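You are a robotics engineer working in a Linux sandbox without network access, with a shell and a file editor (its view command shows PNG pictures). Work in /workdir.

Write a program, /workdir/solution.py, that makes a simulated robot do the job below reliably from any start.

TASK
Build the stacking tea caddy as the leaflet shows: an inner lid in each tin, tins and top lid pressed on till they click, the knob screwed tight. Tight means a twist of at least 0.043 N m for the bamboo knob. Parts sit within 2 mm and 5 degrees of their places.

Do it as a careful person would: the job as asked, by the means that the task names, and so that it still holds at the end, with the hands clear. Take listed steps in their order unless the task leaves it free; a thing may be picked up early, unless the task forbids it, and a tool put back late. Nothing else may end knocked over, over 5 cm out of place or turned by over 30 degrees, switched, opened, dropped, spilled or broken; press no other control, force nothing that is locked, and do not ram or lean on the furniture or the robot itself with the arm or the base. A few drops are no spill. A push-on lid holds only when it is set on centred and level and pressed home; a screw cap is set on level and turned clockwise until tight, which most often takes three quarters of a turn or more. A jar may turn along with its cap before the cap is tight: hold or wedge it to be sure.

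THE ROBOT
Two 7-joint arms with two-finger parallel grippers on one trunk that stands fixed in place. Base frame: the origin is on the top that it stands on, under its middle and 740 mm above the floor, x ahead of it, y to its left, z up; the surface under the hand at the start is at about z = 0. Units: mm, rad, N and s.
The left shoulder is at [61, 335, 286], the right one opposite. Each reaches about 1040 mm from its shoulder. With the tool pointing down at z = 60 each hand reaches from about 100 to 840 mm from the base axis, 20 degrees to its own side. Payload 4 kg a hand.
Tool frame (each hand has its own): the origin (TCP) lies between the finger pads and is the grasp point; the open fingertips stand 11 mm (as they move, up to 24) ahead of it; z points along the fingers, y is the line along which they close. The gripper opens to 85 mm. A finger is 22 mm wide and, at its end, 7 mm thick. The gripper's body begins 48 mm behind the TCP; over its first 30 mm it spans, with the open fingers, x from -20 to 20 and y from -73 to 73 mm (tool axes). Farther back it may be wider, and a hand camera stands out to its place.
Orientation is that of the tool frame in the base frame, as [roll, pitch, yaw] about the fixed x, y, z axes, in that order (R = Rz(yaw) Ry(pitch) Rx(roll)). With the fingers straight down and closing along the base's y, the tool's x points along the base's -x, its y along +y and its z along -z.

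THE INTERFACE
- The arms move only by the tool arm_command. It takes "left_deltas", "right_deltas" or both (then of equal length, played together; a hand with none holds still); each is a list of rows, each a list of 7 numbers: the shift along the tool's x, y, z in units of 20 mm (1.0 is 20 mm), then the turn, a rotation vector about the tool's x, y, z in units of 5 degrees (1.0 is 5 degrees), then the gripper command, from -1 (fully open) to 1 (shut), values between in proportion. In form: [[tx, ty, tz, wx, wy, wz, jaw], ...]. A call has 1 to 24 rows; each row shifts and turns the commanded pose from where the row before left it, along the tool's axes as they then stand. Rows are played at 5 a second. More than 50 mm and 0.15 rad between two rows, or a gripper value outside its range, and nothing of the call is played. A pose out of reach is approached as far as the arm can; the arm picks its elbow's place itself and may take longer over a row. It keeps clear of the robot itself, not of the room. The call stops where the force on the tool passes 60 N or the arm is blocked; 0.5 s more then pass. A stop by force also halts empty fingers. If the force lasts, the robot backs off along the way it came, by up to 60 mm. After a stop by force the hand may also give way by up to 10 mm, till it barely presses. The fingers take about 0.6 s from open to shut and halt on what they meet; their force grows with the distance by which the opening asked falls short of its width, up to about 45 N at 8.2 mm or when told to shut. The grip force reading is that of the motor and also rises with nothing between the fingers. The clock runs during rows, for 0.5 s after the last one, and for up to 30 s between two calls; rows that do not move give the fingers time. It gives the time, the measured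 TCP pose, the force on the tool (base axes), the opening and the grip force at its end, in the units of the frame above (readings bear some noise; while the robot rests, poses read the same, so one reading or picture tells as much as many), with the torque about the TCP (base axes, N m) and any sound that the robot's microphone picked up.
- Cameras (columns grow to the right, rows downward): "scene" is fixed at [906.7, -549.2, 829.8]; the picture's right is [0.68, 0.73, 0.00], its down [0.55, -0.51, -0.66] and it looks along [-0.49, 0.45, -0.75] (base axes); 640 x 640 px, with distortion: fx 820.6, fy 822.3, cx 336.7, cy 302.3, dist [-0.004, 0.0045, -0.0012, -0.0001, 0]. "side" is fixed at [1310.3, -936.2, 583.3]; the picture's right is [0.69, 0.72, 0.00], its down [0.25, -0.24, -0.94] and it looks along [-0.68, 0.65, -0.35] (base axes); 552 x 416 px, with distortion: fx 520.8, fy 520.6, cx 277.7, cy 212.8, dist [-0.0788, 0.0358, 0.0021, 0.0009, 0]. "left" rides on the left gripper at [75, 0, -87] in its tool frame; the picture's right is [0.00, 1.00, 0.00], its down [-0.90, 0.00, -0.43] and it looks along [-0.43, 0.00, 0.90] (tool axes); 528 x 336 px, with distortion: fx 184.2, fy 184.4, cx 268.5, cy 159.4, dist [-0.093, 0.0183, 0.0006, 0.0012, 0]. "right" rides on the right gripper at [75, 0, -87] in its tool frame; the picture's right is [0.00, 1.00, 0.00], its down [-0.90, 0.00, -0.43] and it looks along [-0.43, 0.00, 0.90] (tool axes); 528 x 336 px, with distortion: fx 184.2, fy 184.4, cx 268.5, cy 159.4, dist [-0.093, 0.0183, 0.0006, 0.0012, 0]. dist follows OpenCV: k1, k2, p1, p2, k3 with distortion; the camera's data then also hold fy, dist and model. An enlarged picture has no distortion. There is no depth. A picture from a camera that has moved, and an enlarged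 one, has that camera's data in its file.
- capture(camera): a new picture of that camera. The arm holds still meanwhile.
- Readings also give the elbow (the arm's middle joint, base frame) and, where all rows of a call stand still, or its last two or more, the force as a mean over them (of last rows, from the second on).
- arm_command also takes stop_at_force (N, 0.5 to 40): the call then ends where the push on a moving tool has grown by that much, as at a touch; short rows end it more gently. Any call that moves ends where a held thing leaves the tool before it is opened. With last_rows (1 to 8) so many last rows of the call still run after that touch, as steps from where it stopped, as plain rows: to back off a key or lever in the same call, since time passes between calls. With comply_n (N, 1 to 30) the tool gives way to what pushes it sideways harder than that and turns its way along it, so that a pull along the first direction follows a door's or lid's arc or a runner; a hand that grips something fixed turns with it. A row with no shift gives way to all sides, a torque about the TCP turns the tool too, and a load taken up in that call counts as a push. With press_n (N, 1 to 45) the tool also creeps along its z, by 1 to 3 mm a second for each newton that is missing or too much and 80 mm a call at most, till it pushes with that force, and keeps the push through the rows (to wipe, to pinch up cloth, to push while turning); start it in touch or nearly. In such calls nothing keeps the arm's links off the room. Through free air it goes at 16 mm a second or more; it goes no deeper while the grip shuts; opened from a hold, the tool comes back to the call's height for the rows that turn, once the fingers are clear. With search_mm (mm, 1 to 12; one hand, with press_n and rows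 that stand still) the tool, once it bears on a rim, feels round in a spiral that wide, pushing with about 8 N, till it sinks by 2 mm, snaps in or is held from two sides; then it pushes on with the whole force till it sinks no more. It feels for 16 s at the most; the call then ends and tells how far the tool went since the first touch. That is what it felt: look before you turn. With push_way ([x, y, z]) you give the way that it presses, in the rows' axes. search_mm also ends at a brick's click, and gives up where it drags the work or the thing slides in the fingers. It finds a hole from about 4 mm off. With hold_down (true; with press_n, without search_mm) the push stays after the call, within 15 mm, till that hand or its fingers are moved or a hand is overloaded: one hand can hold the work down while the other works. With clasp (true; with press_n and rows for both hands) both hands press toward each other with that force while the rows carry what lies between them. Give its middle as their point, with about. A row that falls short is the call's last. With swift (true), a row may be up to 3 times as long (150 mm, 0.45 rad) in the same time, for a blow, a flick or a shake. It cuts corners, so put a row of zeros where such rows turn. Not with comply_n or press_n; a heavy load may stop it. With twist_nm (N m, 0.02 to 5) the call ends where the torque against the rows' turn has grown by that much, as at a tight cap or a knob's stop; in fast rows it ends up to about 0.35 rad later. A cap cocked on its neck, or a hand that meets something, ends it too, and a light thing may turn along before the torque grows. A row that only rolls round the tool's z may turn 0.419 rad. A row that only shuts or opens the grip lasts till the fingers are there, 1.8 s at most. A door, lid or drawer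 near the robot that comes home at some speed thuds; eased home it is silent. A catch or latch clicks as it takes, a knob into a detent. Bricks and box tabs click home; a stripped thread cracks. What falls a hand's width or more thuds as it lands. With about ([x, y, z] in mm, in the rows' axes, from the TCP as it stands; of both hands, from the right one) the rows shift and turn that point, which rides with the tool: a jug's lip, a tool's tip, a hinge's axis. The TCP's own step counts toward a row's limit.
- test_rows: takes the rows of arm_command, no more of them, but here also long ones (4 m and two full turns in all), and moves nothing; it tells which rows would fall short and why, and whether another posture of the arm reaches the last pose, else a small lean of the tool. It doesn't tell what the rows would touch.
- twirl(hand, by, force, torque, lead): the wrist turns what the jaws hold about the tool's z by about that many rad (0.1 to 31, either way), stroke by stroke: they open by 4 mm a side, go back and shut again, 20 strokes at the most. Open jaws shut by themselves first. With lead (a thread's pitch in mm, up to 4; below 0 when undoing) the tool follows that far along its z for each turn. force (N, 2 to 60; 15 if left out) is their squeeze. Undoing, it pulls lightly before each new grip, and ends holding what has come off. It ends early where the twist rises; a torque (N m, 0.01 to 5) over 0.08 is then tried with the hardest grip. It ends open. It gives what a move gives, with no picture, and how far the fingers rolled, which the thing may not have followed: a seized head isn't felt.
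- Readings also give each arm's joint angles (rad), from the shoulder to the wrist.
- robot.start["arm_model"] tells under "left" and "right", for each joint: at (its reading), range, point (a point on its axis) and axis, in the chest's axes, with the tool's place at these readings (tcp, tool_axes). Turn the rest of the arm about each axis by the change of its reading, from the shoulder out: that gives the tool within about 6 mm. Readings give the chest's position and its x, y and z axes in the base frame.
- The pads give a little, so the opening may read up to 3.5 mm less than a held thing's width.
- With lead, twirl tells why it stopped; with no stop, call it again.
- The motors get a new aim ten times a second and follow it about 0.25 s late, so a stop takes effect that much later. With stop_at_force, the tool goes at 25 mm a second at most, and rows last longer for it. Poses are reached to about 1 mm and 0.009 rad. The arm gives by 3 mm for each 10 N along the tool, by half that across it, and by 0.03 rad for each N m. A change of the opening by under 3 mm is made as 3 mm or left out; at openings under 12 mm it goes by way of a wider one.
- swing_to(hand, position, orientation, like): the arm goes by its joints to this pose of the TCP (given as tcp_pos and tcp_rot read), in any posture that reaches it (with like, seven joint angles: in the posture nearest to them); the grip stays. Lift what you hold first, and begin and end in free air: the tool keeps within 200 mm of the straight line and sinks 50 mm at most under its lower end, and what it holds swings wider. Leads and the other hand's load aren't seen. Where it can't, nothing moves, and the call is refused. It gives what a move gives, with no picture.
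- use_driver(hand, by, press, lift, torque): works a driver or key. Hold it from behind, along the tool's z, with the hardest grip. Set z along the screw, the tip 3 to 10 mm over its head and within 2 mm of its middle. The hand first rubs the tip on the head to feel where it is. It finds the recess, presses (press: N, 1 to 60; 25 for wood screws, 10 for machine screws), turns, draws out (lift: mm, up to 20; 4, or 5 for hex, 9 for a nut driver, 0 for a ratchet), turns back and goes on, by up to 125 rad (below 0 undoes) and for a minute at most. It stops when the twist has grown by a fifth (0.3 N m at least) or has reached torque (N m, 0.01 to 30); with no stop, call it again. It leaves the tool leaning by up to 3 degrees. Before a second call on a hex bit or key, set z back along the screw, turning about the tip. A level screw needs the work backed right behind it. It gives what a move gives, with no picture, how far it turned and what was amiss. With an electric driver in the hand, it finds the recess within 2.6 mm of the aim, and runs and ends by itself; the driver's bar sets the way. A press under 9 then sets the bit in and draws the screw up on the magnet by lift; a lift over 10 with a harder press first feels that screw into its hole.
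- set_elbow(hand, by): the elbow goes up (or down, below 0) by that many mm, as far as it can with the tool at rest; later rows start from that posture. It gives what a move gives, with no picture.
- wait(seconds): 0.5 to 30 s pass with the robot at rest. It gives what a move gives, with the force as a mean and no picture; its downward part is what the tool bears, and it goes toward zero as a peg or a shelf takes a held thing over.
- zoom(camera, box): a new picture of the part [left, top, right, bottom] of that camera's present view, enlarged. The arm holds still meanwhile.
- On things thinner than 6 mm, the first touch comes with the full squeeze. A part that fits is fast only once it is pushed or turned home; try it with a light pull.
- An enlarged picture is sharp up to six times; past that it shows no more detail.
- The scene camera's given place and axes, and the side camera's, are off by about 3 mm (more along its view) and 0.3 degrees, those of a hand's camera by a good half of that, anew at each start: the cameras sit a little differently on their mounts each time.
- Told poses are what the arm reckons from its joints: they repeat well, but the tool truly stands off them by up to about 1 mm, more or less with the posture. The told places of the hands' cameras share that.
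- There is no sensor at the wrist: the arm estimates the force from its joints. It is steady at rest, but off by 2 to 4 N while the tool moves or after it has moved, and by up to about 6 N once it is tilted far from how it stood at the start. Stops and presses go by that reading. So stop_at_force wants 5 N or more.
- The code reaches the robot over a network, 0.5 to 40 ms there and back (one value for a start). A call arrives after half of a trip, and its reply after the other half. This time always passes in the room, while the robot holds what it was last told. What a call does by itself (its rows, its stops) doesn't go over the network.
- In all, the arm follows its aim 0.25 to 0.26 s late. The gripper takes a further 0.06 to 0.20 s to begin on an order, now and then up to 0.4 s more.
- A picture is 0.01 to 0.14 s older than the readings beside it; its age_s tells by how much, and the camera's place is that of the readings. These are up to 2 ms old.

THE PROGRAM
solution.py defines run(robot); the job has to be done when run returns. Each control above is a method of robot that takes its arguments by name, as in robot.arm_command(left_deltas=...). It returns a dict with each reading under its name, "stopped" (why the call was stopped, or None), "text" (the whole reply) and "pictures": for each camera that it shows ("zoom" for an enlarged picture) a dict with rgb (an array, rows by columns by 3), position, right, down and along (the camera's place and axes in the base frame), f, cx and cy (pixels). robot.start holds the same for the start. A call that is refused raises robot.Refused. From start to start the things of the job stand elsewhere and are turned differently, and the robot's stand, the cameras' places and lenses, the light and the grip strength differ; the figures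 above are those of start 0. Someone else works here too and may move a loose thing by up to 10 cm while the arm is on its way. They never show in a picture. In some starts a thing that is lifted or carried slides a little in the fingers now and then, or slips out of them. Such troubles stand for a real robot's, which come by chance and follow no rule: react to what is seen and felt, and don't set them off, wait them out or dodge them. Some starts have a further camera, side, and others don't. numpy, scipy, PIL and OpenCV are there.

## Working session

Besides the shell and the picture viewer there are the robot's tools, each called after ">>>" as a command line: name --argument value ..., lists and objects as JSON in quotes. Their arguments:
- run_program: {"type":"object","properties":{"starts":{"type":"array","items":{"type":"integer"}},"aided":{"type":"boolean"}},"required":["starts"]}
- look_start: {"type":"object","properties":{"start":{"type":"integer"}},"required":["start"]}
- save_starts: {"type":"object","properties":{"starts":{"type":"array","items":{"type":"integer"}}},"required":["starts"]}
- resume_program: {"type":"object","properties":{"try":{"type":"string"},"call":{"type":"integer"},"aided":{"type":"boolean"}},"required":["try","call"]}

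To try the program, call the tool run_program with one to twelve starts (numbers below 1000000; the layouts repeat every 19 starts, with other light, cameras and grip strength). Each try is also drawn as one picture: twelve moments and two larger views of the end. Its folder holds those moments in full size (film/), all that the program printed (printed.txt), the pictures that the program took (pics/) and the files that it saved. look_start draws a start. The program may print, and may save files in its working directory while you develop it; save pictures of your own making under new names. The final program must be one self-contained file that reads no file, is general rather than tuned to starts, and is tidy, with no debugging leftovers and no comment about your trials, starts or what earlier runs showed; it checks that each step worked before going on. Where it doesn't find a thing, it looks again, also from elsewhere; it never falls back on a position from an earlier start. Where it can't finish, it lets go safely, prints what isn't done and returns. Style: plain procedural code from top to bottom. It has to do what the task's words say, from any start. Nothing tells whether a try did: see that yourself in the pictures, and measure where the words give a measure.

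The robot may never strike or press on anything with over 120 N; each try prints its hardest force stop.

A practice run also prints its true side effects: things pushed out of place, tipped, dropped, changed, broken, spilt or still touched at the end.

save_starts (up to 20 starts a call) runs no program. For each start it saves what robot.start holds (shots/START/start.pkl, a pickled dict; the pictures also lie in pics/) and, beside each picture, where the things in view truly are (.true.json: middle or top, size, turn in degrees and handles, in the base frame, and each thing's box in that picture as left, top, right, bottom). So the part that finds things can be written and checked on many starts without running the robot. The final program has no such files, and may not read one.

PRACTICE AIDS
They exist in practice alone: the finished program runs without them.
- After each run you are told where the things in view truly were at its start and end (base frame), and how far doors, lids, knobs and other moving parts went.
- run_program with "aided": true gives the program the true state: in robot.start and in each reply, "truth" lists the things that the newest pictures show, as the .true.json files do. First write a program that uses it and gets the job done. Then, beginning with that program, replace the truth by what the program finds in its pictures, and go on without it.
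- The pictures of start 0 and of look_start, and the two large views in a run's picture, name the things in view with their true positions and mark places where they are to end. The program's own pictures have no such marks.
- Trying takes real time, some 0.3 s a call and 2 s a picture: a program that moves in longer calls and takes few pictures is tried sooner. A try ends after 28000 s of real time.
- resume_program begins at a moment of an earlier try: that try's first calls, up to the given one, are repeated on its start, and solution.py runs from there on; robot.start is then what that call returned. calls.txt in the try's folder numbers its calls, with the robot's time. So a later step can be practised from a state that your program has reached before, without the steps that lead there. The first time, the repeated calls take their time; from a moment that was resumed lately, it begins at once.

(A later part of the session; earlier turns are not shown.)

```bash
cd /workdir && cat > common.py <<'EOF'
import json,pickle,glob
import numpy as np
def load(i):
    s=pickle.load(open(f'/workdir/shots/{i}/start.pkl','rb'))
    th={}
    for f in glob.glob(f'/workdir/shots/{i}/pics/*.true.json'):
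        for t in json.load(open(f))['things']:
            th[(t['name'],tuple(t['centre']))]=t
    return s,[th[k] for k in sorted(th)]
EOF
python3 -c "
from common import *
for i in [0,19,38,1,20,4,23,8,27,46,9,28,47,14,33,52,71,90,109,128,17,36,55,16,35,6,25,10,29,12,31]:
    s,th=load(i)
    print('---',i,i%19,s['left_tcp_pos'],s['right_tcp_pos'],list(s['pictures'])[3:], s['pictures']['scene']['position'], s['pictures']['scene']['f'], s['pictures']['left']['f'],s['pictures']['left']['rgb'].shape, s['right_joint angles'][:3], s['left_joint angles'][:3])
    print('    ',' '.join('%s%s%s'%(t['name'].split()[-1][:2] if 'tin' not in t['name'] else t['name'][0],[int(c) for c in t['centre'][:2]],'T%d'%t['tilt'] if t['tilt'] else '') for t in th).replace(', ',','))
"
```

```text
--- 0 0 [439.7, 133.1, 260.6] [457.2, -294.1, 309.1] ['side'] [ 906.7 -549.2  829.8] 820.6 184.2 (336, 528, 3) [-0.773, 0.635, -1.494] [0.108, 0.375, -0.515]
     fo[470,-50] kn[535,-141] b[162,111] g[697,-74] li[224,-218] li[345,-71] li[482,96] le[443,280] r[352,36] li[602,-255]
--- 19 0 [447.4, 106.0, 294.8] [407.5, -212.6, 355.2] ['side'] [1001.2 -468.   793.7] 680.8 184.2 (336, 528, 3) [-0.602, 0.354, -1.288] [0.143, 0.403, -0.565]
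     fo[470,-50] kn[535,-141] b[162,111] g[697,-74] li[224,-218] li[345,-71] li[482,96] le[443,280] r[352,36] li[602,-255]
--- 38 0 [427.6, 167.5, 274.9] [463.1, -284.1, 346.2] ['side'] [1311.9 -700.5  871.2] 890.2 184.2 (336, 528, 3) [-0.707, 0.534, -1.368] [-0.176, 0.363, -0.812]
     fo[470,-50] kn[535,-141] b[162,111] g[697,-74] li[224,-218] li[345,-71] li[482,96] le[443,280] r[352,36] li[602,-255]
--- 1 1 [446.7, 110.2, 260.6] [476.1, -261.5, 308.9] ['side'] [-238.1 -208.4  639.1] 600.7 184.2 (336, 528, 3) [-0.621, 0.614, -1.363] [0.131, 0.424, -0.565]
     fo[470,-50] kn[677,-258] b[257,-177] g[686,-144] li[211,12] li[316,-81] li[553,86] le[453,277] r[413,99] li[508,-192]
--- 20 1 [444.6, 117.4, 247.2] [495.1, -224.6, 312.6] ['side'] [1108.2 -410.9  600.3] 623.9 184.2 (336, 528, 3) [-0.415, 0.552, -1.11] [0.122, 0.421, -0.55]
     fo[470,-50] kn[677,-258] b[257,-177] g[686,-144] li[211,12] li[316,-81] li[553,86] le[453,277] r[413,99] li[508,-192]
--- 4 4 [455.6, 296.9, 265.1] [440.7, -131.0, 281.5] ['side'] [1003.3  355.1  744.3] 700.3 184.2 (336, 528, 3) [0.024, 0.387, -0.651] [-0.75, 0.581, -1.325]
     fo[430,50] kn[357,-66] b[645,-60] g[214,-140] li[248,-19] li[565,109] li[666,147] le[511,-269] r[505,-74] li[281,106]
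--- 23 4 [423.0, 179.8, 334.4] [424.2, -177.2, 291.4] ['side'] [1196.   636.7  916.3] 890.2 184.2 (336, 528, 3) [-0.202, 0.325, -0.803] [-0.204, 0.284, -0.791]
     fo[430,50] kn[357,-66] b[645,-60] g[214,-140] li[248,-19] li[565,109] li[666,147] le[511,-270] r[505,-74] li[281,106]
--- 8 8 [433.3, 152.9, 316.1] [482.8, -250.4, 255.9] ['side'] [-287.2 -548.  1089.5] 890.2 184.2 (336, 528, 3) [-0.548, 0.625, -1.22] [0.141, 0.283, -0.401]
     fo[250,30] kn[355,18] b[132,174] g[433,-112] li[270,-224] li[370,191] li[423,274] le[605,-99] r[282,170] li[395,-204]
--- 27 8 [433.8, 152.8, 273.5] [423.6, -178.2, 310.2] ['side'] [ 162.3 -710.4  599.6] 822.4 184.2 (336, 528, 3) [-0.208, 0.305, -0.803] [-0.033, 0.356, -0.654]
     fo[250,30] kn[355,18] b[132,174] g[433,-112] li[270,-224] li[370,191] li[423,274] le[605,-99] r[282,170] li[395,-204]
--- 46 8 [418.0, 192.0, 315.1] [478.1, -258.5, 344.9] ['side'] [ 342.5 -704.4  610.1] 829.5 184.2 (336, 528, 3) [-0.574, 0.529, -1.257] [-0.154, 0.244, -0.66]
     fo[250,30] kn[355,18] b[132,174] g[433,-112] li[270,-224] li[370,191] li[423,274] le[605,-99] r[282,170] li[395,-204]
--- 9 9 [436.7, 142.5, 307.8] [554.7, -408.2, 254.5] ['side'] [1231.2 -374.7  698.7] 729.9 184.2 (336, 528, 3) [0.358, 0.602, 0.899] [0.068, 0.323, -0.539]
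     fo[520,-100] kn[743,27] b[327,-315] g[871,-44] li[275,-40] li[389,-81] li[425,25] le[547,241] r[511,-226] li[712,-58]
--- 28 9 [443.9, 119.3, 291.3] [510.8, -367.0, 247.0] ['side'] [1043.9 -475.   837.1] 668.4 184.2 (336, 528, 3) [0.557, 0.52, 1.0] [0.126, 0.379, -0.541]
     fo[520,-100] kn[743,27] b[327,-315] g[871,-44] li[275,-40] li[389,-81] li[425,25] le[547,241] r[511,-226] li[712,-58]
--- 47 9 [537.9, 80.3, 319.6] [478.2, -325.5, 262.1] ['side'] [1233.9 -731.6 1028.5] 890.2 184.2 (336, 528, 3) [-0.693, 0.513, -1.075] [0.23, 0.616, -0.52]
     fo[520,-100] kn[743,27] b[327,-315] g[871,-43] li[275,-40] li[389,-81] li[425,25] le[547,241] r[511,-226] li[712,-58]
--- 14 14 [431.9, 157.4, 294.4] [519.4, -339.8, 258.9] ['side'] [1029.2   43.7  939.3] 597.2 184.2 (336, 528, 3) [0.679, 0.592, 1.169] [-0.047, 0.328, -0.654]
     fo[420,-50] kn[591,4]T90 b[240,6] g[455,-173] li[101,-95] li[258,-115] li[561,-160] le[697,235]T120 r[377,117] li[631,-53]
--- 33 14 [364.7, 89.7, 343.6] [456.7, -294.5, 337.0] ['side'] [1574.7  -44.   807.2] 890.2 184.2 (336, 528, 3) [-0.759, 0.531, -1.386] [0.408, 0.202, -0.319]
     fo[420,-50] kn[591,4]T90 b[240,6] g[455,-173] li[101,-95] li[258,-115] li[561,-160] r[377,117] li[631,-53]
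--- 52 14 [449.4, 98.3, 259.4] [487.9, -239.9, 300.1] ['side'] [1339.6 -169.2 1074.1] 890.2 184.2 (336, 528, 3) [-0.353, 0.443, -0.853] [0.19, 0.435, -0.513]
     fo[420,-50] kn[591,4]T90 b[240,6] g[455,-173] li[101,-95] li[258,-115] li[561,-160] le[697,235]T120 r[377,117] li[631,-53]
--- 71 14 [427.4, 169.4, 330.2] [528.3, -363.2, 264.9] ['side'] [1146.2 -343.7 1253.4] 890.2 184.2 (336, 528, 3) [0.604, 0.604, 1.157] [-0.045, 0.272, -0.6]
     fo[420,-50] kn[591,4]T90 b[240,6] g[455,-173] li[101,-95] li[258,-115] li[561,-160] le[697,235]T120 r[377,117] li[631,-53]
--- 90 14 [429.6, 163.2, 314.0] [479.1, -256.8, 331.8] ['side'] [1096.7   88.8  846.3] 608.5 184.2 (336, 528, 3) [-0.56, 0.525, -1.218] [0.028, 0.281, -0.522]
     fo[420,-50] kn[591,4]T90 b[240,6] g[455,-173] li[101,-95] li[258,-115] li[561,-160] le[697,235]T120 r[377,117] li[631,-53]
--- 109 14 [428.4, 168.1, 320.3] [491.4, -233.9, 255.1] ['side'] [-104.1 -585.6 1168.2] 890.2 184.2 (336, 528, 3) [-0.492, 0.654, -1.222] [-0.101, 0.297, -0.686]
     fo[420,-50] kn[591,4]T90 b[240,6] g[455,-173] li[101,-95] li[258,-115] li[561,-160] le[697,235]T120 r[377,117] li[631,-53]
--- 128 14 [440.4, 131.9, 331.6] [489.7, -235.6, 281.9] ['side'] [-128.2 -406.2  782.5] 747.9 184.2 (336, 528, 3) [-0.468, 0.571, -1.131] [0.016, 0.358, -0.674]
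     fo[420,-50] kn[591,4]T90 b[240,6] g[455,-173] li[101,-95] li[258,-115] li[561,-160] le[697,235]T120 r[377,117] li[631,-53]
--- 17 17 [449.5, 97.4, 306.8] [470.5, -272.5, 310.6] ['side'] [1180.2 -645.6  600.6] 614.2 184.2 (336, 528, 3) [-0.674, 0.618, -1.407] [0.244, 0.389, -0.438]
     fo[520,-100] kn[535,19] b[298,47] g[646,-58] li[350,-167] li[436,-244] li[614,-215] le[509,241] r[448,12] li[855,-58]
--- 36 17 [537.7, 80.9, 355.6] [457.7, -293.6, 293.2] ['side'] [1061.  -722.1  656.8] 595.7 184.2 (336, 528, 3) [-0.77, 0.668, -1.506] [0.288, 0.599, -0.426]
     fo[520,-100] kn[535,19] b[298,47] g[646,-58] li[350,-167] li[436,-244] li[614,-215] le[509,241] r[448,12] li[855,-58]
--- 55 17 [447.4, 105.1, 298.3] [448.1, -307.7, 313.9] ['side'] [1125.5 -591.8  719.4] 615.0 184.2 (336, 528, 3) [-0.836, 0.637, -1.545] [0.23, 0.382, -0.429]
     fo[520,-100] kn[535,19] b[298,47] g[646,-58] li[350,-167] li[436,-244] li[614,-215] le[509,241] r[448,12] li[855,-58]
--- 16 16 [415.1, 198.6, 349.4] [438.0, -140.0, 293.9] ['side'] [1109.8  423.2  668.4] 596.0 184.2 (336, 528, 3) [0.016, 0.356, -0.628] [-0.168, 0.213, -0.651]
     fo[430,50] kn[248,40] b[773,109] g[196,213] li[407,210] li[413,-79] li[619,-29] le[511,-240] r[591,162] li[297,-54]
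--- 35 16 [392.3, 240.2, 343.0] [367.2, -83.9, 342.9] ['side'] [1150.2  612.6 1051.9] 890.2 184.2 (336, 528, 3) [0.468, 0.208, -0.257] [2.243, -0.545, 1.377]
     fo[430,50] kn[248,40] b[773,109] g[196,213] li[407,210] li[413,-79] li[619,-29] le[511,-240] r[591,162] li[297,-54]
--- 6 6 [540.1, 58.7, 302.8] [498.9, -335.6, 244.1] ['side'] [1015.4 -292.3  850.7] 572.6 184.2 (336, 528, 3) [0.661, 0.499, 1.03] [0.286, 0.648, -0.485]
     fo[420,-100] kn[666,26] b[158,12] g[741,-100] li[134,-158] li[376,-327] li[382,15] le[386,232] r[248,-127] li[587,-148]
--- 25 6 [376.2, -5.7, 257.6] [499.2, -334.8, 257.7] ['side'] [1127.4 -425.   697. ] 577.8 184.2 (336, 528, 3) [0.714, 0.522, 1.134] [0.661, 0.415, -0.225]
     fo[420,-100] kn[666,26] b[158,12] g[741,-100] li[134,-158] li[376,-327] li[382,15] le[386,232] r[248,-127] li[587,-148]
--- 10 10 [425.0, 174.8, 333.3] [465.2, -281.5, 268.8] ['side'] [ 973.1 -349.1  810.8] 657.7 184.2 (336, 528, 3) [-0.714, 0.705, -1.468] [-0.272, 0.33, -0.93]
     fo[470,-50] kn[628,-140] b[124,-34] g[751,71] li[303,-67] li[312,35] li[499,-160] le[485,268] r[471,114] li[626,-61]
--- 29 10 [437.9, 137.7, 260.5] [475.2, -263.6, 308.4] ['side'] [ 978.9 -313.3  819.9] 648.6 184.2 (336, 528, 3) [-0.63, 0.616, -1.368] [0.063, 0.375, -0.569]
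     fo[470,-50] kn[628,-140] b[124,-34] g[751,71] li[303,-67] li[312,35] li[499,-160] le[485,268] r[471,114] li[626,-61]
--- 12 12 [437.4, 141.1, 322.5] [418.3, -190.9, 338.2] ['side'] [ 893.4 -454.7  751.4] 788.7 184.2 (336, 528, 3) [-0.302, 0.276, -0.88] [-0.054, 0.36, -0.742]
     fo[470,-50] kn[585,-148] b[124,-58] g[607,91] li[266,-153] li[362,20] li[615,2] le[411,311] r[310,138] li[672,-117]
--- 31 12 [482.4, 250.1, 315.7] [438.8, -138.3, 353.1] ['side'] [-289.6 -318.7  630.2] 780.7 184.2 (336, 528, 3) [0.061, 0.321, -0.581] [-0.337, 0.389, -0.768]
     fo[470,-50] kn[585,-148] b[124,-58] g[607,91] li[266,-153] li[362,20] li[615,2] le[411,311] r[310,138] li[672,-117]
```

```bash
mkdir -p /workdir/dev && cd /workdir && cat > dev/lib0.py <<'EOF'
import numpy as np, json, pickle
from scipy.spatial.transform import Rotation as Rot
np.set_printoptions(precision=2,suppress=True,linewidth=150)
S={}
def init(robot):
    S['robot']=robot; S['r']=robot.start
    S['jaw']={h:(1-2*min(1,robot.start[h+'_gripper_width']/85)) if robot.start[h+'_gripper_force']<10 else 1 for h in('left','right')}
def pose(h):
    r=S['r']; return np.array(r[h+'_tcp_pos'],float),Rot.from_euler('xyz',r[h+'_tcp_rot']).as_matrix()
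def down(yaw=0,tilt=0):
    return Rot.from_euler('z',yaw).as_matrix()@Rot.from_euler('y',-tilt).as_matrix()@np.diag([-1.,1,-1])
def jaw(w): return float(np.clip(1-2*w/85,-1,1))
def rows_to(h,p,R,step=40,ang=0.13,p0=None,R0=None):
    if p0 is None: p0,R0=pose(h)
    p=np.array(p,float)
    w=Rot.from_matrix(R0.T@R).as_rotvec()
    n=int(max(1,np.ceil(np.linalg.norm(p-p0)/step),np.ceil(np.linalg.norm(w)/ang)))
    rows=[];Rk=R0
    for k in range(n):
        rows.append([float(x) for x in (*(Rk.T@(p-p0)/n/20),*(np.degrees(w/n)/5),S['jaw'][h])])
        Rk=Rk@Rot.from_rotvec(w/n).as_matrix()
    return rows
def extra(r):
    keep=[l for l in r['text'].split('\n') if not l.startswith(('left_','right_','chest','clock','left joints','right joints'))]
    return ' | '.join(keep)
def show(h,tag=''):
    r=S['r'];p,R=pose(h)
    print(tag,'t',r['clock'],p,'rot',np.array(r[h+'_tcp_rot']).round(3).tolist(),'F',r[h+'_force'],'T',r[h+'_wrist_torque'],'w',r[h+'_gripper_width'],r[h+'_gripper_force'],'stop',r['stopped'],extra(r))
def cmd(h,rows,**kw):
    for i in range(0,len(rows),24):
        S['r']=S['robot'].arm_command(**{h+'_deltas':rows[i:i+24]},**kw)
        if S['r']['stopped']: break
    return S['r']
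def move(h,p,R,step=40,tag='',**kw):
    cmd(h,rows_to(h,p,R,step),**kw)
    p1,R1=pose(h)
    show(h,tag+' err %s %s'%(p1-p,(Rot.from_matrix(R1@R.T).as_rotvec()*1000).round(0)))
def still(h,n=1): return [[0,0,0,0,0,0,S['jaw'][h]]]*n
def grip(h,w,n=1):
    S['jaw'][h]=jaw(w); cmd(h,still(h,n)); show(h,'grip %s'%w)
def truth(name=None):
    r=S['robot'].capture(camera='scene')
    return [t for t in r['truth'] if name is None or name in t['name']]
def tshow(name=None):
    print('   TRUTH',[(t['name'][:9],t['centre'],t['yaw'],t['tilt'],t['foot_top_z']) for t in truth(name)])
def proj(c,P):
    d=np.atleast_2d(P)-c['position'];z=d@c['along'];x=d@c['right']/z;y=d@c['down']/z
    if 'dist' in c:
        k1,k2,p1,p2,k3=c['dist'];r2=x*x+y*y;g=1+k1*r2+k2*r2**2+k3*r2**3
        x,y=x*g+2*p1*x*y+p2*(r2+2*x*x),y*g+p1*(r2+2*y*y)+2*p2*x*y
    return np.c_[c['cx']+c['f']*x,c['cy']+c.get('fy',c['f'])*y]
def zoom_at(cam,P,rad):
    c=S['robot'].capture(camera=cam)['pictures'][cam]
    u=proj(c,np.array(P,float))[0];h=rad*c['f']/((np.array(P)-c['position'])@c['along'])
    H,W=c['rgb'].shape[:2]
    box=[int(max(0,u[0]-h*W/H)),int(max(0,u[1]-h)),int(min(W,u[0]+h*W/H)),int(min(H,u[1]+h))]
    r=S['robot'].zoom(camera=cam,box=box)
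    return r['pictures']['zoom']
EOF
cat > dev/e1.py <<'EOF'
def run(robot):
    init(robot)
    h='right'
    move('left',[300,300,450],down(),tag='park')
    move(h,[470,-50,150],down(),tag='over foot')
    move(h,[470,-50,150],down(),tag='again')
    move(h,[470,-50,150],down(),tag='again')
    cmd(h,still(h,2)); show(h,'still')
    cmd(h,still(h,2)); show(h,'still')
    cmd(h,[[0.025,0,0,0,0,0,-1]]); show(h,'.5')
    cmd(h,[[0.025,0,0,0,0,0,-1]]); show(h,'.5')
    cmd(h,[[0.025,0,0,0,0,0,-1]]); show(h,'.5')
    cmd(h,[[-0.025,0,0,0,0,0,-1]]); show(h,'-.5')
    cmd(h,[[-0.025,0,0,0,0,0,-1]]); show(h,'-.5')
    cmd(h,[[-0.025,0,0,0,0,0,-1]]); show(h,'-.5')
    move(h,[470,-50,90],down(),tag='over foot')
    zoom_at(h,[470,-50,25],60)
    g=[697,-74]
    move(h,[*g,110],down(),tag='over green')
    zoom_at(h,[*g,35],45)
    move(h,[*g,42],down(),tag='at green')
    move(h,[*g,42],down(),tag='at green')
    zoom_at(h,[*g,35],45)
    grip(h,0,3)
    zoom_at('side',[*g,35],80)
    move(h,[*g,120],down(),tag='lift')
    tshow('green')
    move(h,[470,-50,85],down(),tag='over foot')
    move(h,[470,-50,85],down(),tag='over foot')
    zoom_at(h,[470,-50,55],60)
    zoom_at('side',[470,-50,55],70)
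    tshow('green')
    move(h,[470,-50,55],down(),step=3,tag='touch',stop_at_force=6)
    tshow('green')
    cmd(h,still(h,10),press_n=20); show(h,'press20')
    tshow('green')
    cmd(h,still(h,10),press_n=35); show(h,'press35')
    tshow('green')
    cmd(h,still(h,10),press_n=45); show(h,'press45')
    tshow('green')
    grip(h,85,2)
    move(h,[470,-50,150],down(),tag='up')
    zoom_at('side',[470,-50,55],70)
    tshow()
EOF
cat dev/lib0.py dev/e1.py > solution.py
```

```text
(no output)
```

>>> run_program --starts '[0]' --aided true

```text
start 0: the program ran to its end; ended at 35 s after 47 calls; force stops 0; side effects: none; picture: runs/005_start0/film.png
truly, at the start (base frame, mm): inner lid middle [345.0, -71.0, 8.0], turned -67.0 degrees; inner lid middle [224.0, -218.0, 8.0], turned 43.0 degrees; inner lid middle [482.0, 96.0, 8.0], turned 34.0 degrees; green stacking tin middle [697.0, -74.0, 29.0], turned 17.0 degrees; red stacking tin middle [352.0, 36.0, 29.0], turned 36.0 degrees; blue stacking tin middle [162.0, 111.0, 29.0], turned 9.0 degrees; top lid middle [602.0, -255.0, 17.0], turned -81.0 degrees; bamboo knob middle [535.0, -141.0, 13.0], turned -171.0 degrees; leaflet middle [443.0, 280.0, 133.0], turned -7.0 degrees; bamboo caddy foot middle [470.0, -50.0, 19.0], turned 0.0 degrees
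truly, at the end (base frame, mm): inner lid middle [345.0, -71.0, 8.0], turned -67.0 degrees; inner lid middle [224.0, -218.0, 8.0], turned 43.0 degrees; inner lid middle [482.0, 96.0, 8.0], turned 34.0 degrees; green stacking tin middle [470.0, -49.0, 51.0], turned 14.0 degrees; red stacking tin middle [352.0, 36.0, 29.0], turned 36.0 degrees; blue stacking tin middle [162.0, 111.0, 29.0], turned 9.0 degrees; top lid middle [602.0, -255.0, 17.0], turned -81.0 degrees; bamboo knob middle [535.0, -141.0, 13.0], turned -171.0 degrees; bamboo caddy foot middle [470.0, -49.0, 19.0], turned -2.0 degrees; leaflet middle [443.0, 280.0, 133.0], turned -7.0 degrees
  TRUTH [('green sta', [697.0, -74.0, 107.0], 17.0, 1, [78.0, 136.0])]
over foot err [ 0.  -0.5 -1.2] [-0. -5. -2.] t 21.3 [470.  -50.5  83.8] rot [3.142, 0.005, 3.14] F [-0.3, 1.1, 0.5] T [-0.17, -0.04, -0.14] w 56.9 44.9 stop None 
over foot err [-0.5  1.3 -0.1] [-5.  2. -2.] t 22.0 [469.5 -48.7  84.9] rot [-3.137, -0.002, 3.14] F [-1.1, 0.4, 0.1] T [-0.01, -0.14, -0.13] w 56.9 44.4 stop None 
   TRUTH [('green sta', [470.0, -49.0, 72.0], 17.0, 0, [43.0, 100.0])]
touch err [ 0.6  0.1 10.1] [ 1. -3. -2.] t 24.4 [470.6 -49.9  65.1] rot [3.141, 0.003, 3.14] F [-1.3, 0.7, 1.1] T [-0.07, -0.22, 0.11] w 56.9 45.0 stop stopped in row 9 (right hand): the force on the tool changed by as much as was asked; the commanded pose now lies on the row's line, as far along as the tool got stopped in row 9 (right hand): the force on the tool changed by as much as was asked; the commanded pose now lies on the row's line, as far along as the tool got
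   TRUTH [('green sta', [471.0, -50.0, 52.0], 17.0, 0, [23.0, 80.0])]
press20 t 26.9 [471.1 -49.3  64.8] rot [3.138, 0.003, 3.14] F [-4.5, -2.2, 18.4] T [-0.16, -0.15, 0.08] w 56.9 45.1 stop None 
   TRUTH [('green sta', [471.0, -49.0, 52.0], 17.0, 0, [23.0, 80.0])]
press35 t 29.5 [471.3 -49.2  61.8] rot [3.14, 0.006, -3.14] F [-8.2, -5.2, 34.5] T [-0.4, -0.03, 0.17] w 56.5 44.7 stop None heard: snap
   TRUTH [('green sta', [471.0, -49.0, 51.0], 16.0, 0, [22.0, 79.0])]
press45 t 32.0 [471.3 -49.1  61.4] rot [3.142, 0.009, -3.14] F [-10.7, -7.6, 44.3] T [-0.43, -0.01, 0.17] w 56.5 44.9 stop None 
   TRUTH [('green sta', [471.0, -49.0, 51.0], 16.0, 0, [22.0, 79.0])]
grip 85 t 33.9 [471.4 -49.3  61.4] rot [3.142, 0.009, -3.14] F [-0.8, 0.7, 0.7] T [-0.11, -0.01, -0.01] w 85.3 0.0 stop None 
up err [ -0.3  -0.8 -22. ] [2. 3. 2.] t 35.0 [469.7 -50.8 128. ] rot [3.14, -0.003, -3.14] F [-1.9, 0.7, 0.3] T [0.04, -0.18, -0.07] w 85.3 0.0 stop None 
   TRUTH [('inner lid', [345.0, -71.0, 8.0], -67.0, 0, [0.0, 16.0]), ('inner lid', [224.0, -218.0, 8.0], 43.0, 0, [0.0, 16.0]), ('inner lid', [482.0, 96.0, 8.0], 34.0, 0, [0.0, 16.0]), ('green sta', [470.0, -49.0, 51.0], 14.0, 0, [22.0, 79.0]), ('red stack', [352.0, 36.0, 29.0], 36.0, 0, [0.0, 57.0]), ('blue stac', [162.0, 111.0, 29.0], 9.0, 0, [0.0, 57.0]), ('top lid', [602.0, -255.0, 17.0], -81.0, 0, [0.0, 33.0]), ('bamboo kn', [535.0, -141.0, 13.0], -171.0, 0, [0.0, 25.0]), ('bamboo ca', [470.0, -49.0, 19.0], -2.0, 0, [6.0, 31.0]), ('leaflet', [443.0, 280.0, 133.0], -7.0, 0, [0.0, 265.0])]
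```

```bash
cd /workdir && head -24 runs/005_start0/printed.txt | cut -c1-220; cat > dev/mont.py <<'EOF'
import sys,glob
from PIL import Image, ImageDraw
def mont(fs,out,cols=3,scale=1.0):
    ims=[Image.open(f).convert('RGB') for f in fs]
    ims=[i.resize((int(i.width*scale),int(i.height*scale)),Image.LANCZOS) for i in ims]
    w=max(i.width for i in ims);h=max(i.height for i in ims)
    W=Image.new('RGB',(w*cols,h*((len(ims)+cols-1)//cols)))
    for k,i in enumerate(ims):
        ImageDraw.Draw(i).text((3,3),fs[k].split('/')[-1],fill=(255,255,0))
        W.paste(i,(w*(k%cols),h*(k//cols)))
    W.save(out)
if __name__=='__main__':
    mont(sys.argv[4:],sys.argv[1],int(sys.argv[2]),float(sys.argv[3]))
EOF
python3 dev/mont.py /tmp/a.png 3 1 runs/005_start0/pics/*zoom.png
```

```text
park err [-0.3  0.   0.2] [-2. -3. -2.] t 2.3 [299.7 300.  450.2] rot [-3.14, 0.003, 3.14] F [0.0, -0.5, 1.3] T [0.09, 0.02, 0.15] w 85.3 0.1 stop None 
over foot err [ 0.5  0.4 -0.4] [-4.  0. -2.] t 4.4 [470.5 -49.6 149.6] rot [-3.138, 0.0, 3.14] F [-0.8, 0.6, 1.3] T [-0.25, -0.27, -0.03] w 85.3 0.0 stop None 
again err [-0.7  0.1  0.4] [-1. -2.  1.] t 5.1 [469.3 -49.9 150.4] rot [-3.141, 0.002, -3.141] F [0.1, 0.7, 1.3] T [-0.12, -0.08, 0.03] w 85.3 0.0 stop None 
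again err [ 0.2 -0.6  0.5] [-1. -2.  1.] t 5.8 [470.2 -50.6 150.5] rot [-3.141, 0.002, -3.141] F [0.0, 1.0, 1.2] T [-0.16, -0.08, 0.02] w 85.3 0.0 stop None 
still t 6.8 [470.1 -50.5 150.4] rot [-3.141, 0.0, -3.141] F [0.0, 1.3, 1.1] T [-0.2, -0.09, 0.02] w 85.3 0.1 stop None 
still t 7.7 [470.1 -50.5 150.4] rot [-3.141, 0.002, -3.141] F [-0.2, 1.2, 1.2] T [-0.18, -0.11, 0.03] w 85.3 0.1 stop None 
.5 t 8.4 [470.1 -50.5 150.4] rot [-3.141, 0.002, -3.141] F [0.0, 1.2, 1.2] T [-0.18, -0.08, 0.03] w 85.3 0.1 stop None 
.5 t 9.2 [469.3 -49.9 150.3] rot [-3.141, 0.0, -3.141] F [0.0, 0.8, 1.3] T [-0.14, -0.02, 0.04] w 85.3 0.1 stop None 
.5 t 9.9 [468.6 -50.6 150.4] rot [-3.141, 0.002, -3.141] F [0.1, 1.1, 1.2] T [-0.2, 0.06, 0.0] w 85.3 0.0 stop None 
-.5 t 10.6 [468.7 -50.5 150.5] rot [-3.141, 0.002, -3.141] F [0.2, 1.0, 1.2] T [-0.18, 0.08, 0.0] w 85.3 0.1 stop None 
-.5 t 11.3 [469.5 -49.8 150.4] rot [-3.141, 0.0, -3.141] F [-0.3, 0.8, 1.2] T [-0.19, -0.06, -0.09] w 85.3 0.1 stop None 
-.5 t 12.1 [470.3 -50.6 150.4] rot [-3.141, 0.0, -3.141] F [-0.5, 0.6, 0.9] T [-0.26, -0.04, -0.09] w 85.3 0.0 stop None 
over foot err [-0.6  0.8 -0.7] [-1. -0.  1.] t 13.0 [469.4 -49.2  89.3] rot [-3.141, 0.0, -3.141] F [-0.7, -0.1, 2.1] T [-0.05, -0.1, 0.07] w 85.3 0.1 stop None 
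over green err [ 0.4  0.  -0.3] [ 7.  6. -0.] t 15.0 [697.4 -74.  109.7] rot [3.135, -0.006, -3.142] F [0.4, 0.8, 1.5] T [-0.2, 0.03, 0.0] w 85.3 0.2 stop None 
at green err [ 0.3 -0.2 -0.1] [-1. -5.  1.] t 16.0 [697.3 -74.2  41.9] rot [-3.141, 0.005, -3.141] F [0.0, 0.7, 1.2] T [-0.12, 0.03, 0.01] w 85.3 0.0 stop None 
at green err [-0.1 -0.4 -0.3] [-1. -4.  1.] t 16.7 [696.9 -74.4  41.7] rot [-3.141, 0.004, -3.141] F [-0.1, 0.9, 0.8] T [-0.11, -0.01, -0.02] w 85.3 0.1 stop None 
grip 0 t 18.3 [697.  -74.4  41.9] rot [-3.141, 0.004, -3.141] F [0.0, 1.2, 0.9] T [-0.18, -0.01, 0.0] w 56.9 44.9 stop None 
lift err [0.3 0.  0.5] [4. 7. 1.] t 19.3 [697.3 -74.  120.5] rot [3.138, -0.007, -3.141] F [-0.3, 1.4, -1.0] T [-0.2, -0.1, 0.09] w 56.9 44.6 stop None 
   TRUTH [('green sta', [697.0, -74.0, 107.0], 17.0, 1, [78.0, 136.0])]
over foot err [ 0.  -0.5 -1.2] [-0. -5. -2.] t 21.3 [470.  -50.5  83.8] rot [3.142, 0.005, 3.14] F [-0.3, 1.1, 0.5] T [-0.17, -0.04, -0.14] w 56.9 44.9 stop None 
over foot err [-0.5  1.3 -0.1] [-5.  2. -2.] t 22.0 [469.5 -48.7  84.9] rot [-3.137, -0.002, 3.14] F [-1.1, 0.4, 0.1] T [-0.01, -0.14, -0.13] w 56.9 44.4 stop None 
   TRUTH [('green sta', [470.0, -49.0, 72.0], 17.0, 0, [43.0, 100.0])]
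touch err [ 0.6  0.1 10.1] [ 1. -3. -2.] t 24.4 [470.6 -49.9  65.1] rot [3.141, 0.003, 3.14] F [-1.3, 0.7, 1.1] T [-0.07, -0.22, 0.11] w 56.9 45.0 stop stopped in row 9 (right hand): the force on the tool changed by as m
   TRUTH [('green sta', [471.0, -50.0, 52.0], 17.0, 0, [23.0, 80.0])]
```

View /tmp/a.png

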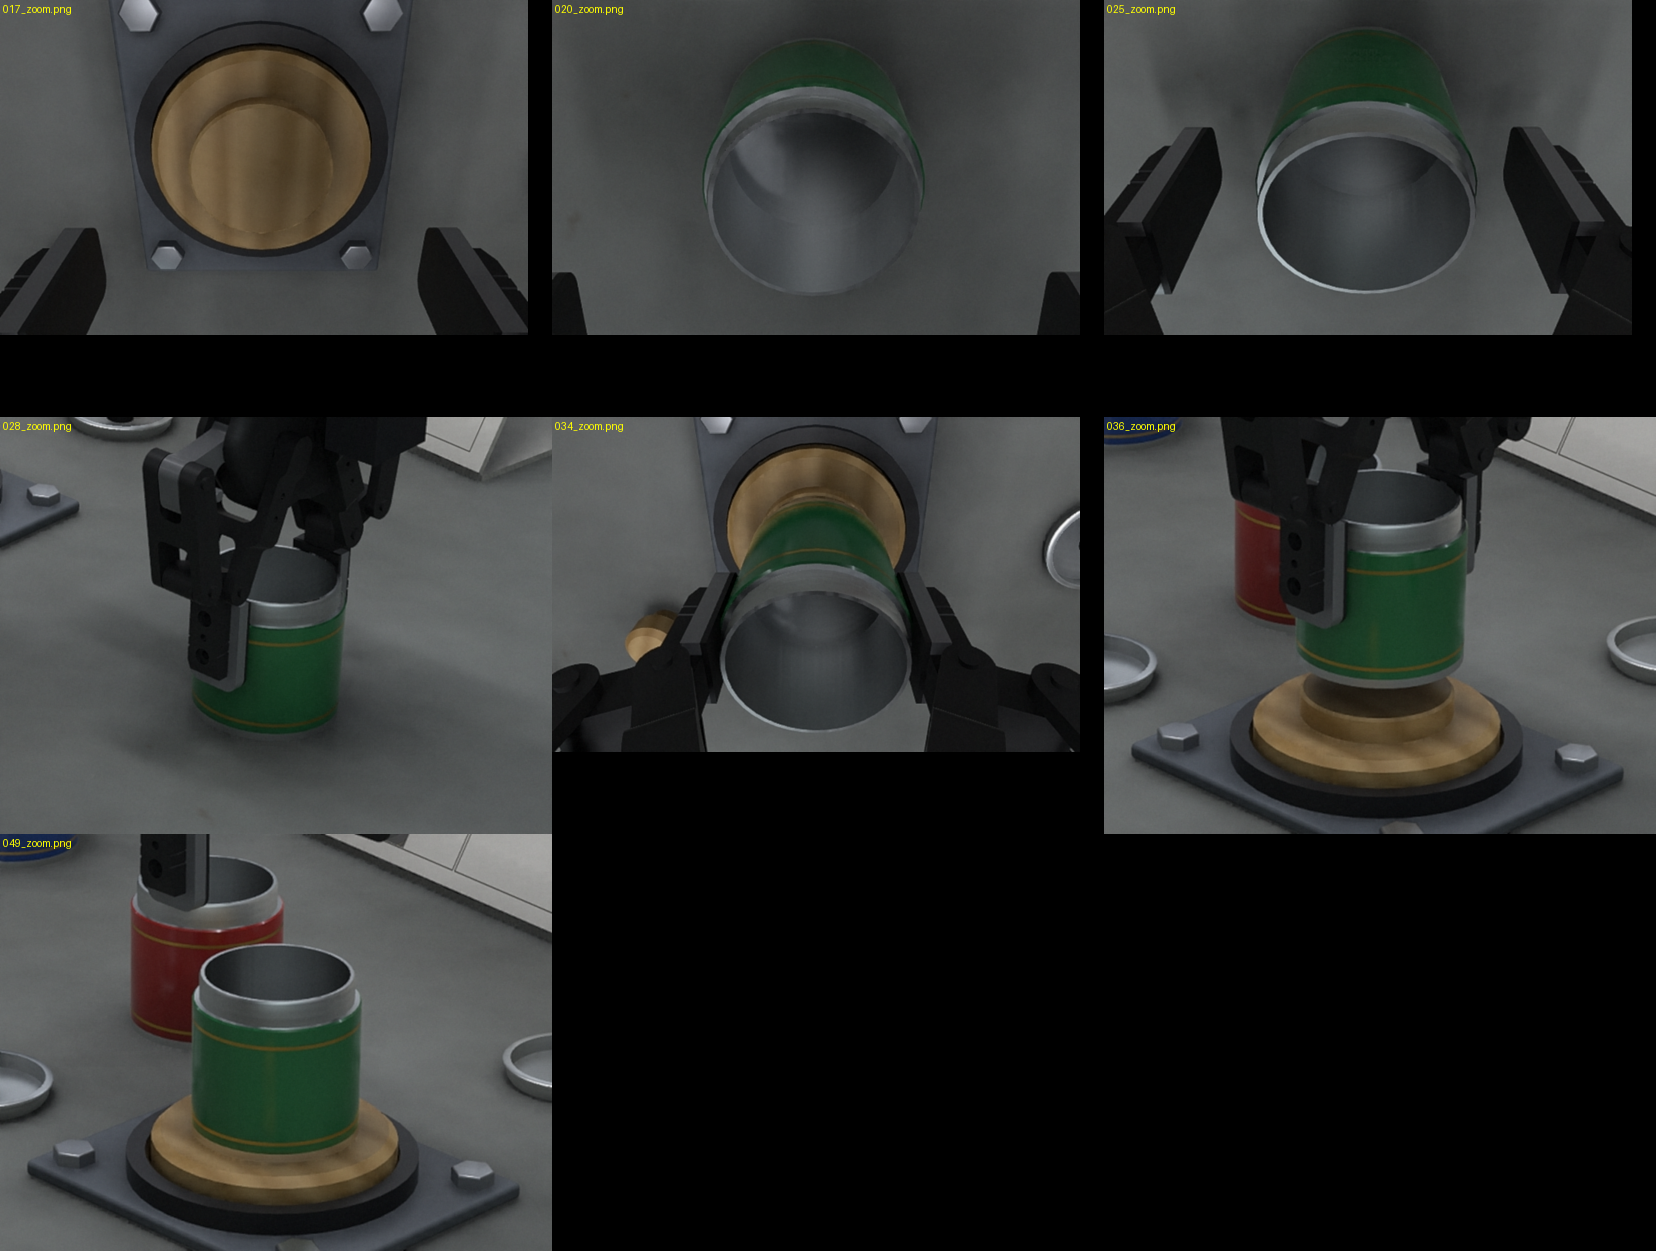

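```bash
cd /workdir && python3 - <<'EOF'
import re
s=open('dev/lib0.py').read()
s=s.replace("    S['jaw']={","    S['c']={h:pose(h) for h in ('left','right')}\n    S['jaw']={")
s=s.replace("if p0 is None: p0,R0=pose(h)","if p0 is None: p0,R0=S['c'][h]")
s=s.replace("""        if S['r']['stopped']: break
    return S['r']""","""        if S['r']['stopped']: break
    p,R=S['c'][h]
    for r in rows:
        p=p+R@np.array(r[:3])*20; R=R@Rot.from_rotvec(np.radians(np.array(r[3:6])*5)).as_matrix()
    S['c'][h]=(p,R)
    if S['r']['stopped'] or 'press_n' in kw:
        p1,R1=pose(h)
        S['c'][h]=(np.array([p[0],p[1],p1[2]]),R)
    return S['r']""")
s=s.replace("'stop',r['stopped'],extra(r))","extra(r)[:260])")
s=s.replace("""    print(tag,'t',r['clock'],p,'rot',np.array(r[h+'_tcp_rot']).round(3).tolist(),'F',r[h+'_force'],'T',r[h+'_wrist_torque'],""","""    print(tag,'t',r['clock'],p,'F',r[h+'_force'],'Tz',r[h+'_wrist_torque'][2],""")
open('dev/lib0.py','w').write(s)
EOF
cat > dev/e2.py <<'EOF'
def pick(h,xy,z,w,name,zs):
    p,_=pose(h)
    move(h,[p[0],p[1],zs],down(),tag='up')
    S['jaw'][h]=jaw(w)
    move(h,[*xy,zs],down(),tag='over '+name)
    move(h,[*xy,z+60],down(),tag='over '+name)
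    zoom_at(h,[*xy,z],45)
    move(h,[*xy,z],down(),tag='at '+name)
    grip(h,0,1)
    move(h,[*xy,zs],down(),tag='lift')
    zoom_at(h,[*xy,zs-10],45)
def run(robot):
    init(robot)
    h='right'
    T={t['name']+str(i if 'inner' in t['name'] else ''):t['centre'][:2] for i,t in enumerate(robot.start['truth'])}
    print(T)
    F=T['bamboo caddy foot']
    move('left',[300,300,450],down(),tag='park')
    base=22
    for k,col in enumerate(['green','red','blue','top']):
        name=col+' stacking tin' if k<3 else 'top lid'
        gz=42 if k<3 else 22
        pick(h,T[name],gz,85,name,base+gz+70)
        move(h,[*F,base+gz+70],down(),tag='over stack')
        move(h,[*F,base+gz+24],down(),tag='over stack')
        zoom_at('side',[*F,base+10],60)
        move(h,[*F,base+gz-6],down(),step=3,tag='touch',stop_at_force=6)
        tshow(name)
        for f in (15,25,35,45):
            r=cmd(h,still(h,5),press_n=f); show(h,'press%d'%f)
            if 'snap' in r['text']: break
        tshow(name)
        cmd(h,still(h,2)); show(h,'still')
        grip(h,85,1)
        move(h,[*F,base+57+70],down(),tag='up')
        cmd(h,still(h,2)); show(h,'still')
        S['c'][h]=(np.r_[S['c'][h][0][:2],pose(h)[0][2]],S['c'][h][1])
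        if k==3: break
        name='inner lid%d'%k
        pick(h,T[name],30,45,name,base+57+60)
        move(h,[*F,base+57+60],down(),tag='over stack')
        move(h,[*F,base+57+35],down(),tag='over stack')
        zoom_at('side',[*F,base+60],50)
        move(h,[*F,base+57+15],down(),step=3,tag='touch',stop_at_force=6)
        tshow('inner')
        r=cmd(h,still(h,5),press_n=12); show(h,'press')
        tshow('inner')
        grip(h,30,1)
        move(h,[*F,base+57+70],down(),tag='up')
        cmd(h,still(h,2)); show(h,'still')
        S['c'][h]=(np.r_[S['c'][h][0][:2],pose(h)[0][2]],S['c'][h][1])
        zoom_at('side',[*F,base+60],50)
        base+=48
    top=base+33
    pick(h,T['bamboo knob'],28,60,'knob',top+70)
    move(h,[*F,top+70],down(),tag='over stack')
    move(h,[*F,top+35],down(),tag='over stack')
    zoom_at('side',[*F,top+5],40)
    zoom_at(h,[*F,top+5],40)
    move(h,[*F,top+12],down(),step=3,tag='touch',stop_at_force=6)
    zoom_at('side',[*F,top+5],40)
    tshow()
EOF
cat dev/lib0.py dev/e2.py > solution.py
```

```text
(no output)
```

>>> run_program --starts '[0]' --aided true

```text
start 0: the program ran to its end; ended at 158 s after 183 calls; force stops 0; side effects: caddy knob is still touched; picture: runs/006_start0/film.png
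truly, at the start (base frame, mm): inner lid middle [345.0, -71.0, 8.0], turned -67.0 degrees; inner lid middle [224.0, -218.0, 8.0], turned 43.0 degrees; inner lid middle [482.0, 96.0, 8.0], turned 34.0 degrees; green stacking tin middle [697.0, -74.0, 29.0], turned 17.0 degrees; red stacking tin middle [352.0, 36.0, 29.0], turned 36.0 degrees; blue stacking tin middle [162.0, 111.0, 29.0], turned 9.0 degrees; top lid middle [602.0, -255.0, 17.0], turned -81.0 degrees; bamboo knob middle [535.0, -141.0, 13.0], turned -171.0 degrees; leaflet middle [443.0, 280.0, 133.0], turned -7.0 degrees; bamboo caddy foot middle [470.0, -50.0, 19.0], turned 0.0 degrees
truly, at the end (base frame, mm): inner lid middle [471.0, -49.0, 81.0], turned -67.0 degrees; inner lid middle [224.0, -218.0, 8.0], turned 43.0 degrees; inner lid middle [471.0, -49.0, 177.0], turned 34.0 degrees; green stacking tin middle [471.0, -49.0, 51.0], turned 16.0 degrees; red stacking tin middle [471.0, -49.0, 99.0], turned 37.0 degrees; blue stacking tin middle [471.0, -49.0, 147.0], turned 9.0 degrees; top lid middle [471.0, -49.0, 183.0], turned -80.0 degrees; bamboo knob middle [471.0, -49.0, 208.0], turned -166.0 degrees; bamboo caddy foot middle [471.0, -49.0, 19.0], turned 0.0 degrees; leaflet middle [443.0, 280.0, 133.0], turned -7.0 degrees
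by as much as was asked; the commanded pose now lies on the row's line, as far along as the tool got
   TRUTH [('top lid', [471.0, -48.0, 184.0], -81.0, 0, [167.0, 201.0])]
press15 t 137.2 [471.8 -47.9 189.5] F [-1.6, -1.0, 15.3] Tz 0.19 w 56.2 44.5 
press25 t 138.7 [472.  -47.4 188.5] F [-3.1, -2.4, 23.9] Tz 0.01 w 56.2 44.6 heard: snap, pop
   TRUTH [('top lid', [471.0, -48.0, 183.0], -81.0, 0, [166.0, 200.0])]
still t 139.7 [472.  -47.6 188.1] F [-2.7, -2.0, 24.0] Tz 0.0 w 56.2 44.4 
grip 85 t 141.0 [471.8 -47.6 188.1] F [-0.5, 1.9, 1.4] Tz -0.01 w 85.3 0.1 
up err [  1.9   3.7 -12.2] [-6.  5.  2.] t 142.4 [471.9 -46.3 280.8] F [-1.7, 0.8, 1.0] Tz -0.05 w 85.3 0.0 
still t 143.4 [472.2 -47.1 280.6] F [-1.6, 0.4, 1.1] Tz -0.06 w 85.3 0.0 
up err [ 2.1  2.4 -0.4] [-9.  5. -1.] t 144.1 [474.3 -44.7 268.6] F [-0.6, 0.5, 0.8] Tz 0.12 w 85.3 0.0 
over knob err [1.5 3.2 0.5] [-9.  5. -1.] t 146.0 [ 536.5 -137.8  269.5] F [-0.5, 0.8, 0.2] Tz 0.04 w 60.1 0.1 
over knob err [1.2 1.2 0.3] [-8.  5. -1.] t 148.3 [ 536.2 -139.8   88.3] F [-0.3, 1.0, 0.2] Tz -0.08 w 60.1 0.0 
at knob err [0.3 1.2 0.3] [-9.  5. -1.] t 149.3 [ 535.3 -139.8   28.3] F [-1.1, 1.1, 2.4] Tz -0.06 w 60.1 0.0 
grip 0 t 150.9 [ 535.3 -140.2   28.3] F [-1.0, 1.5, 2.1] Tz -0.06 w 27.7 44.6 
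lift err [ 2.2  2.3 -0.8] [-8.  5. -1.] t 153.6 [ 537.2 -138.7  268.2] F [-0.8, 0.6, 2.3] Tz -0.09 w 27.7 45.0 
over stack err [ 1.8  1.9 -0.9] [-8.  5. -1.] t 155.5 [471.8 -48.1 268.1] F [-1.2, -0.2, 0.9] Tz -0.08 w 27.7 44.7 
over stack err [1.7 1.3 0. ] [-9.  5. -1.] t 156.2 [471.7 -48.7 234. ] F [-1.8, 1.2, 0.5] Tz -0.1 w 27.7 44.5 
touch err [ 1.9  1.6 12.9] [-8.  5. -1.] t 158.1 [471.9 -48.4 223.9] F [-1.7, 0.6, 2.4] Tz 0.13 w 26.6 43.4 stopped in row 6 (right hand): the force on the tool changed by as much as was asked; the commanded pose now lies on the row's line, as far along as the tool got
   TRUTH [('inner lid', [471.0, -49.0, 81.0], -67.0, 0, [73.0, 90.0]), ('inner lid', [224.0, -218.0, 8.0], 43.0, 0, [0.0, 16.0]), ('inner lid', [471.0, -49.0, 177.0], 34.0, 0, [169.0, 186.0]), ('green sta', [471.0, -49.0, 51.0], 16.0, 0, [22.0, 79.0]), ('red stack', [471.0, -49.0, 99.0], 37.0, 0, [70.0, 127.0]), ('blue stac', [471.0, -49.0, 147.0], 9.0, 0, [118.0, 175.0]), ('top lid', [471.0, -49.0, 183.0], -80.0, 0, [166.0, 200.0]), ('bamboo kn', [471.0, -49.0, 208.0], -166.0, 0, [195.0, 221.0]), ('bamboo ca', [471.0, -49.0, 19.0], 0.0, 0, [6.0, 31.0]), ('leaflet', [443.0, 280.0, 133.0], -7.0, 0, [0.0, 265.0])]
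```

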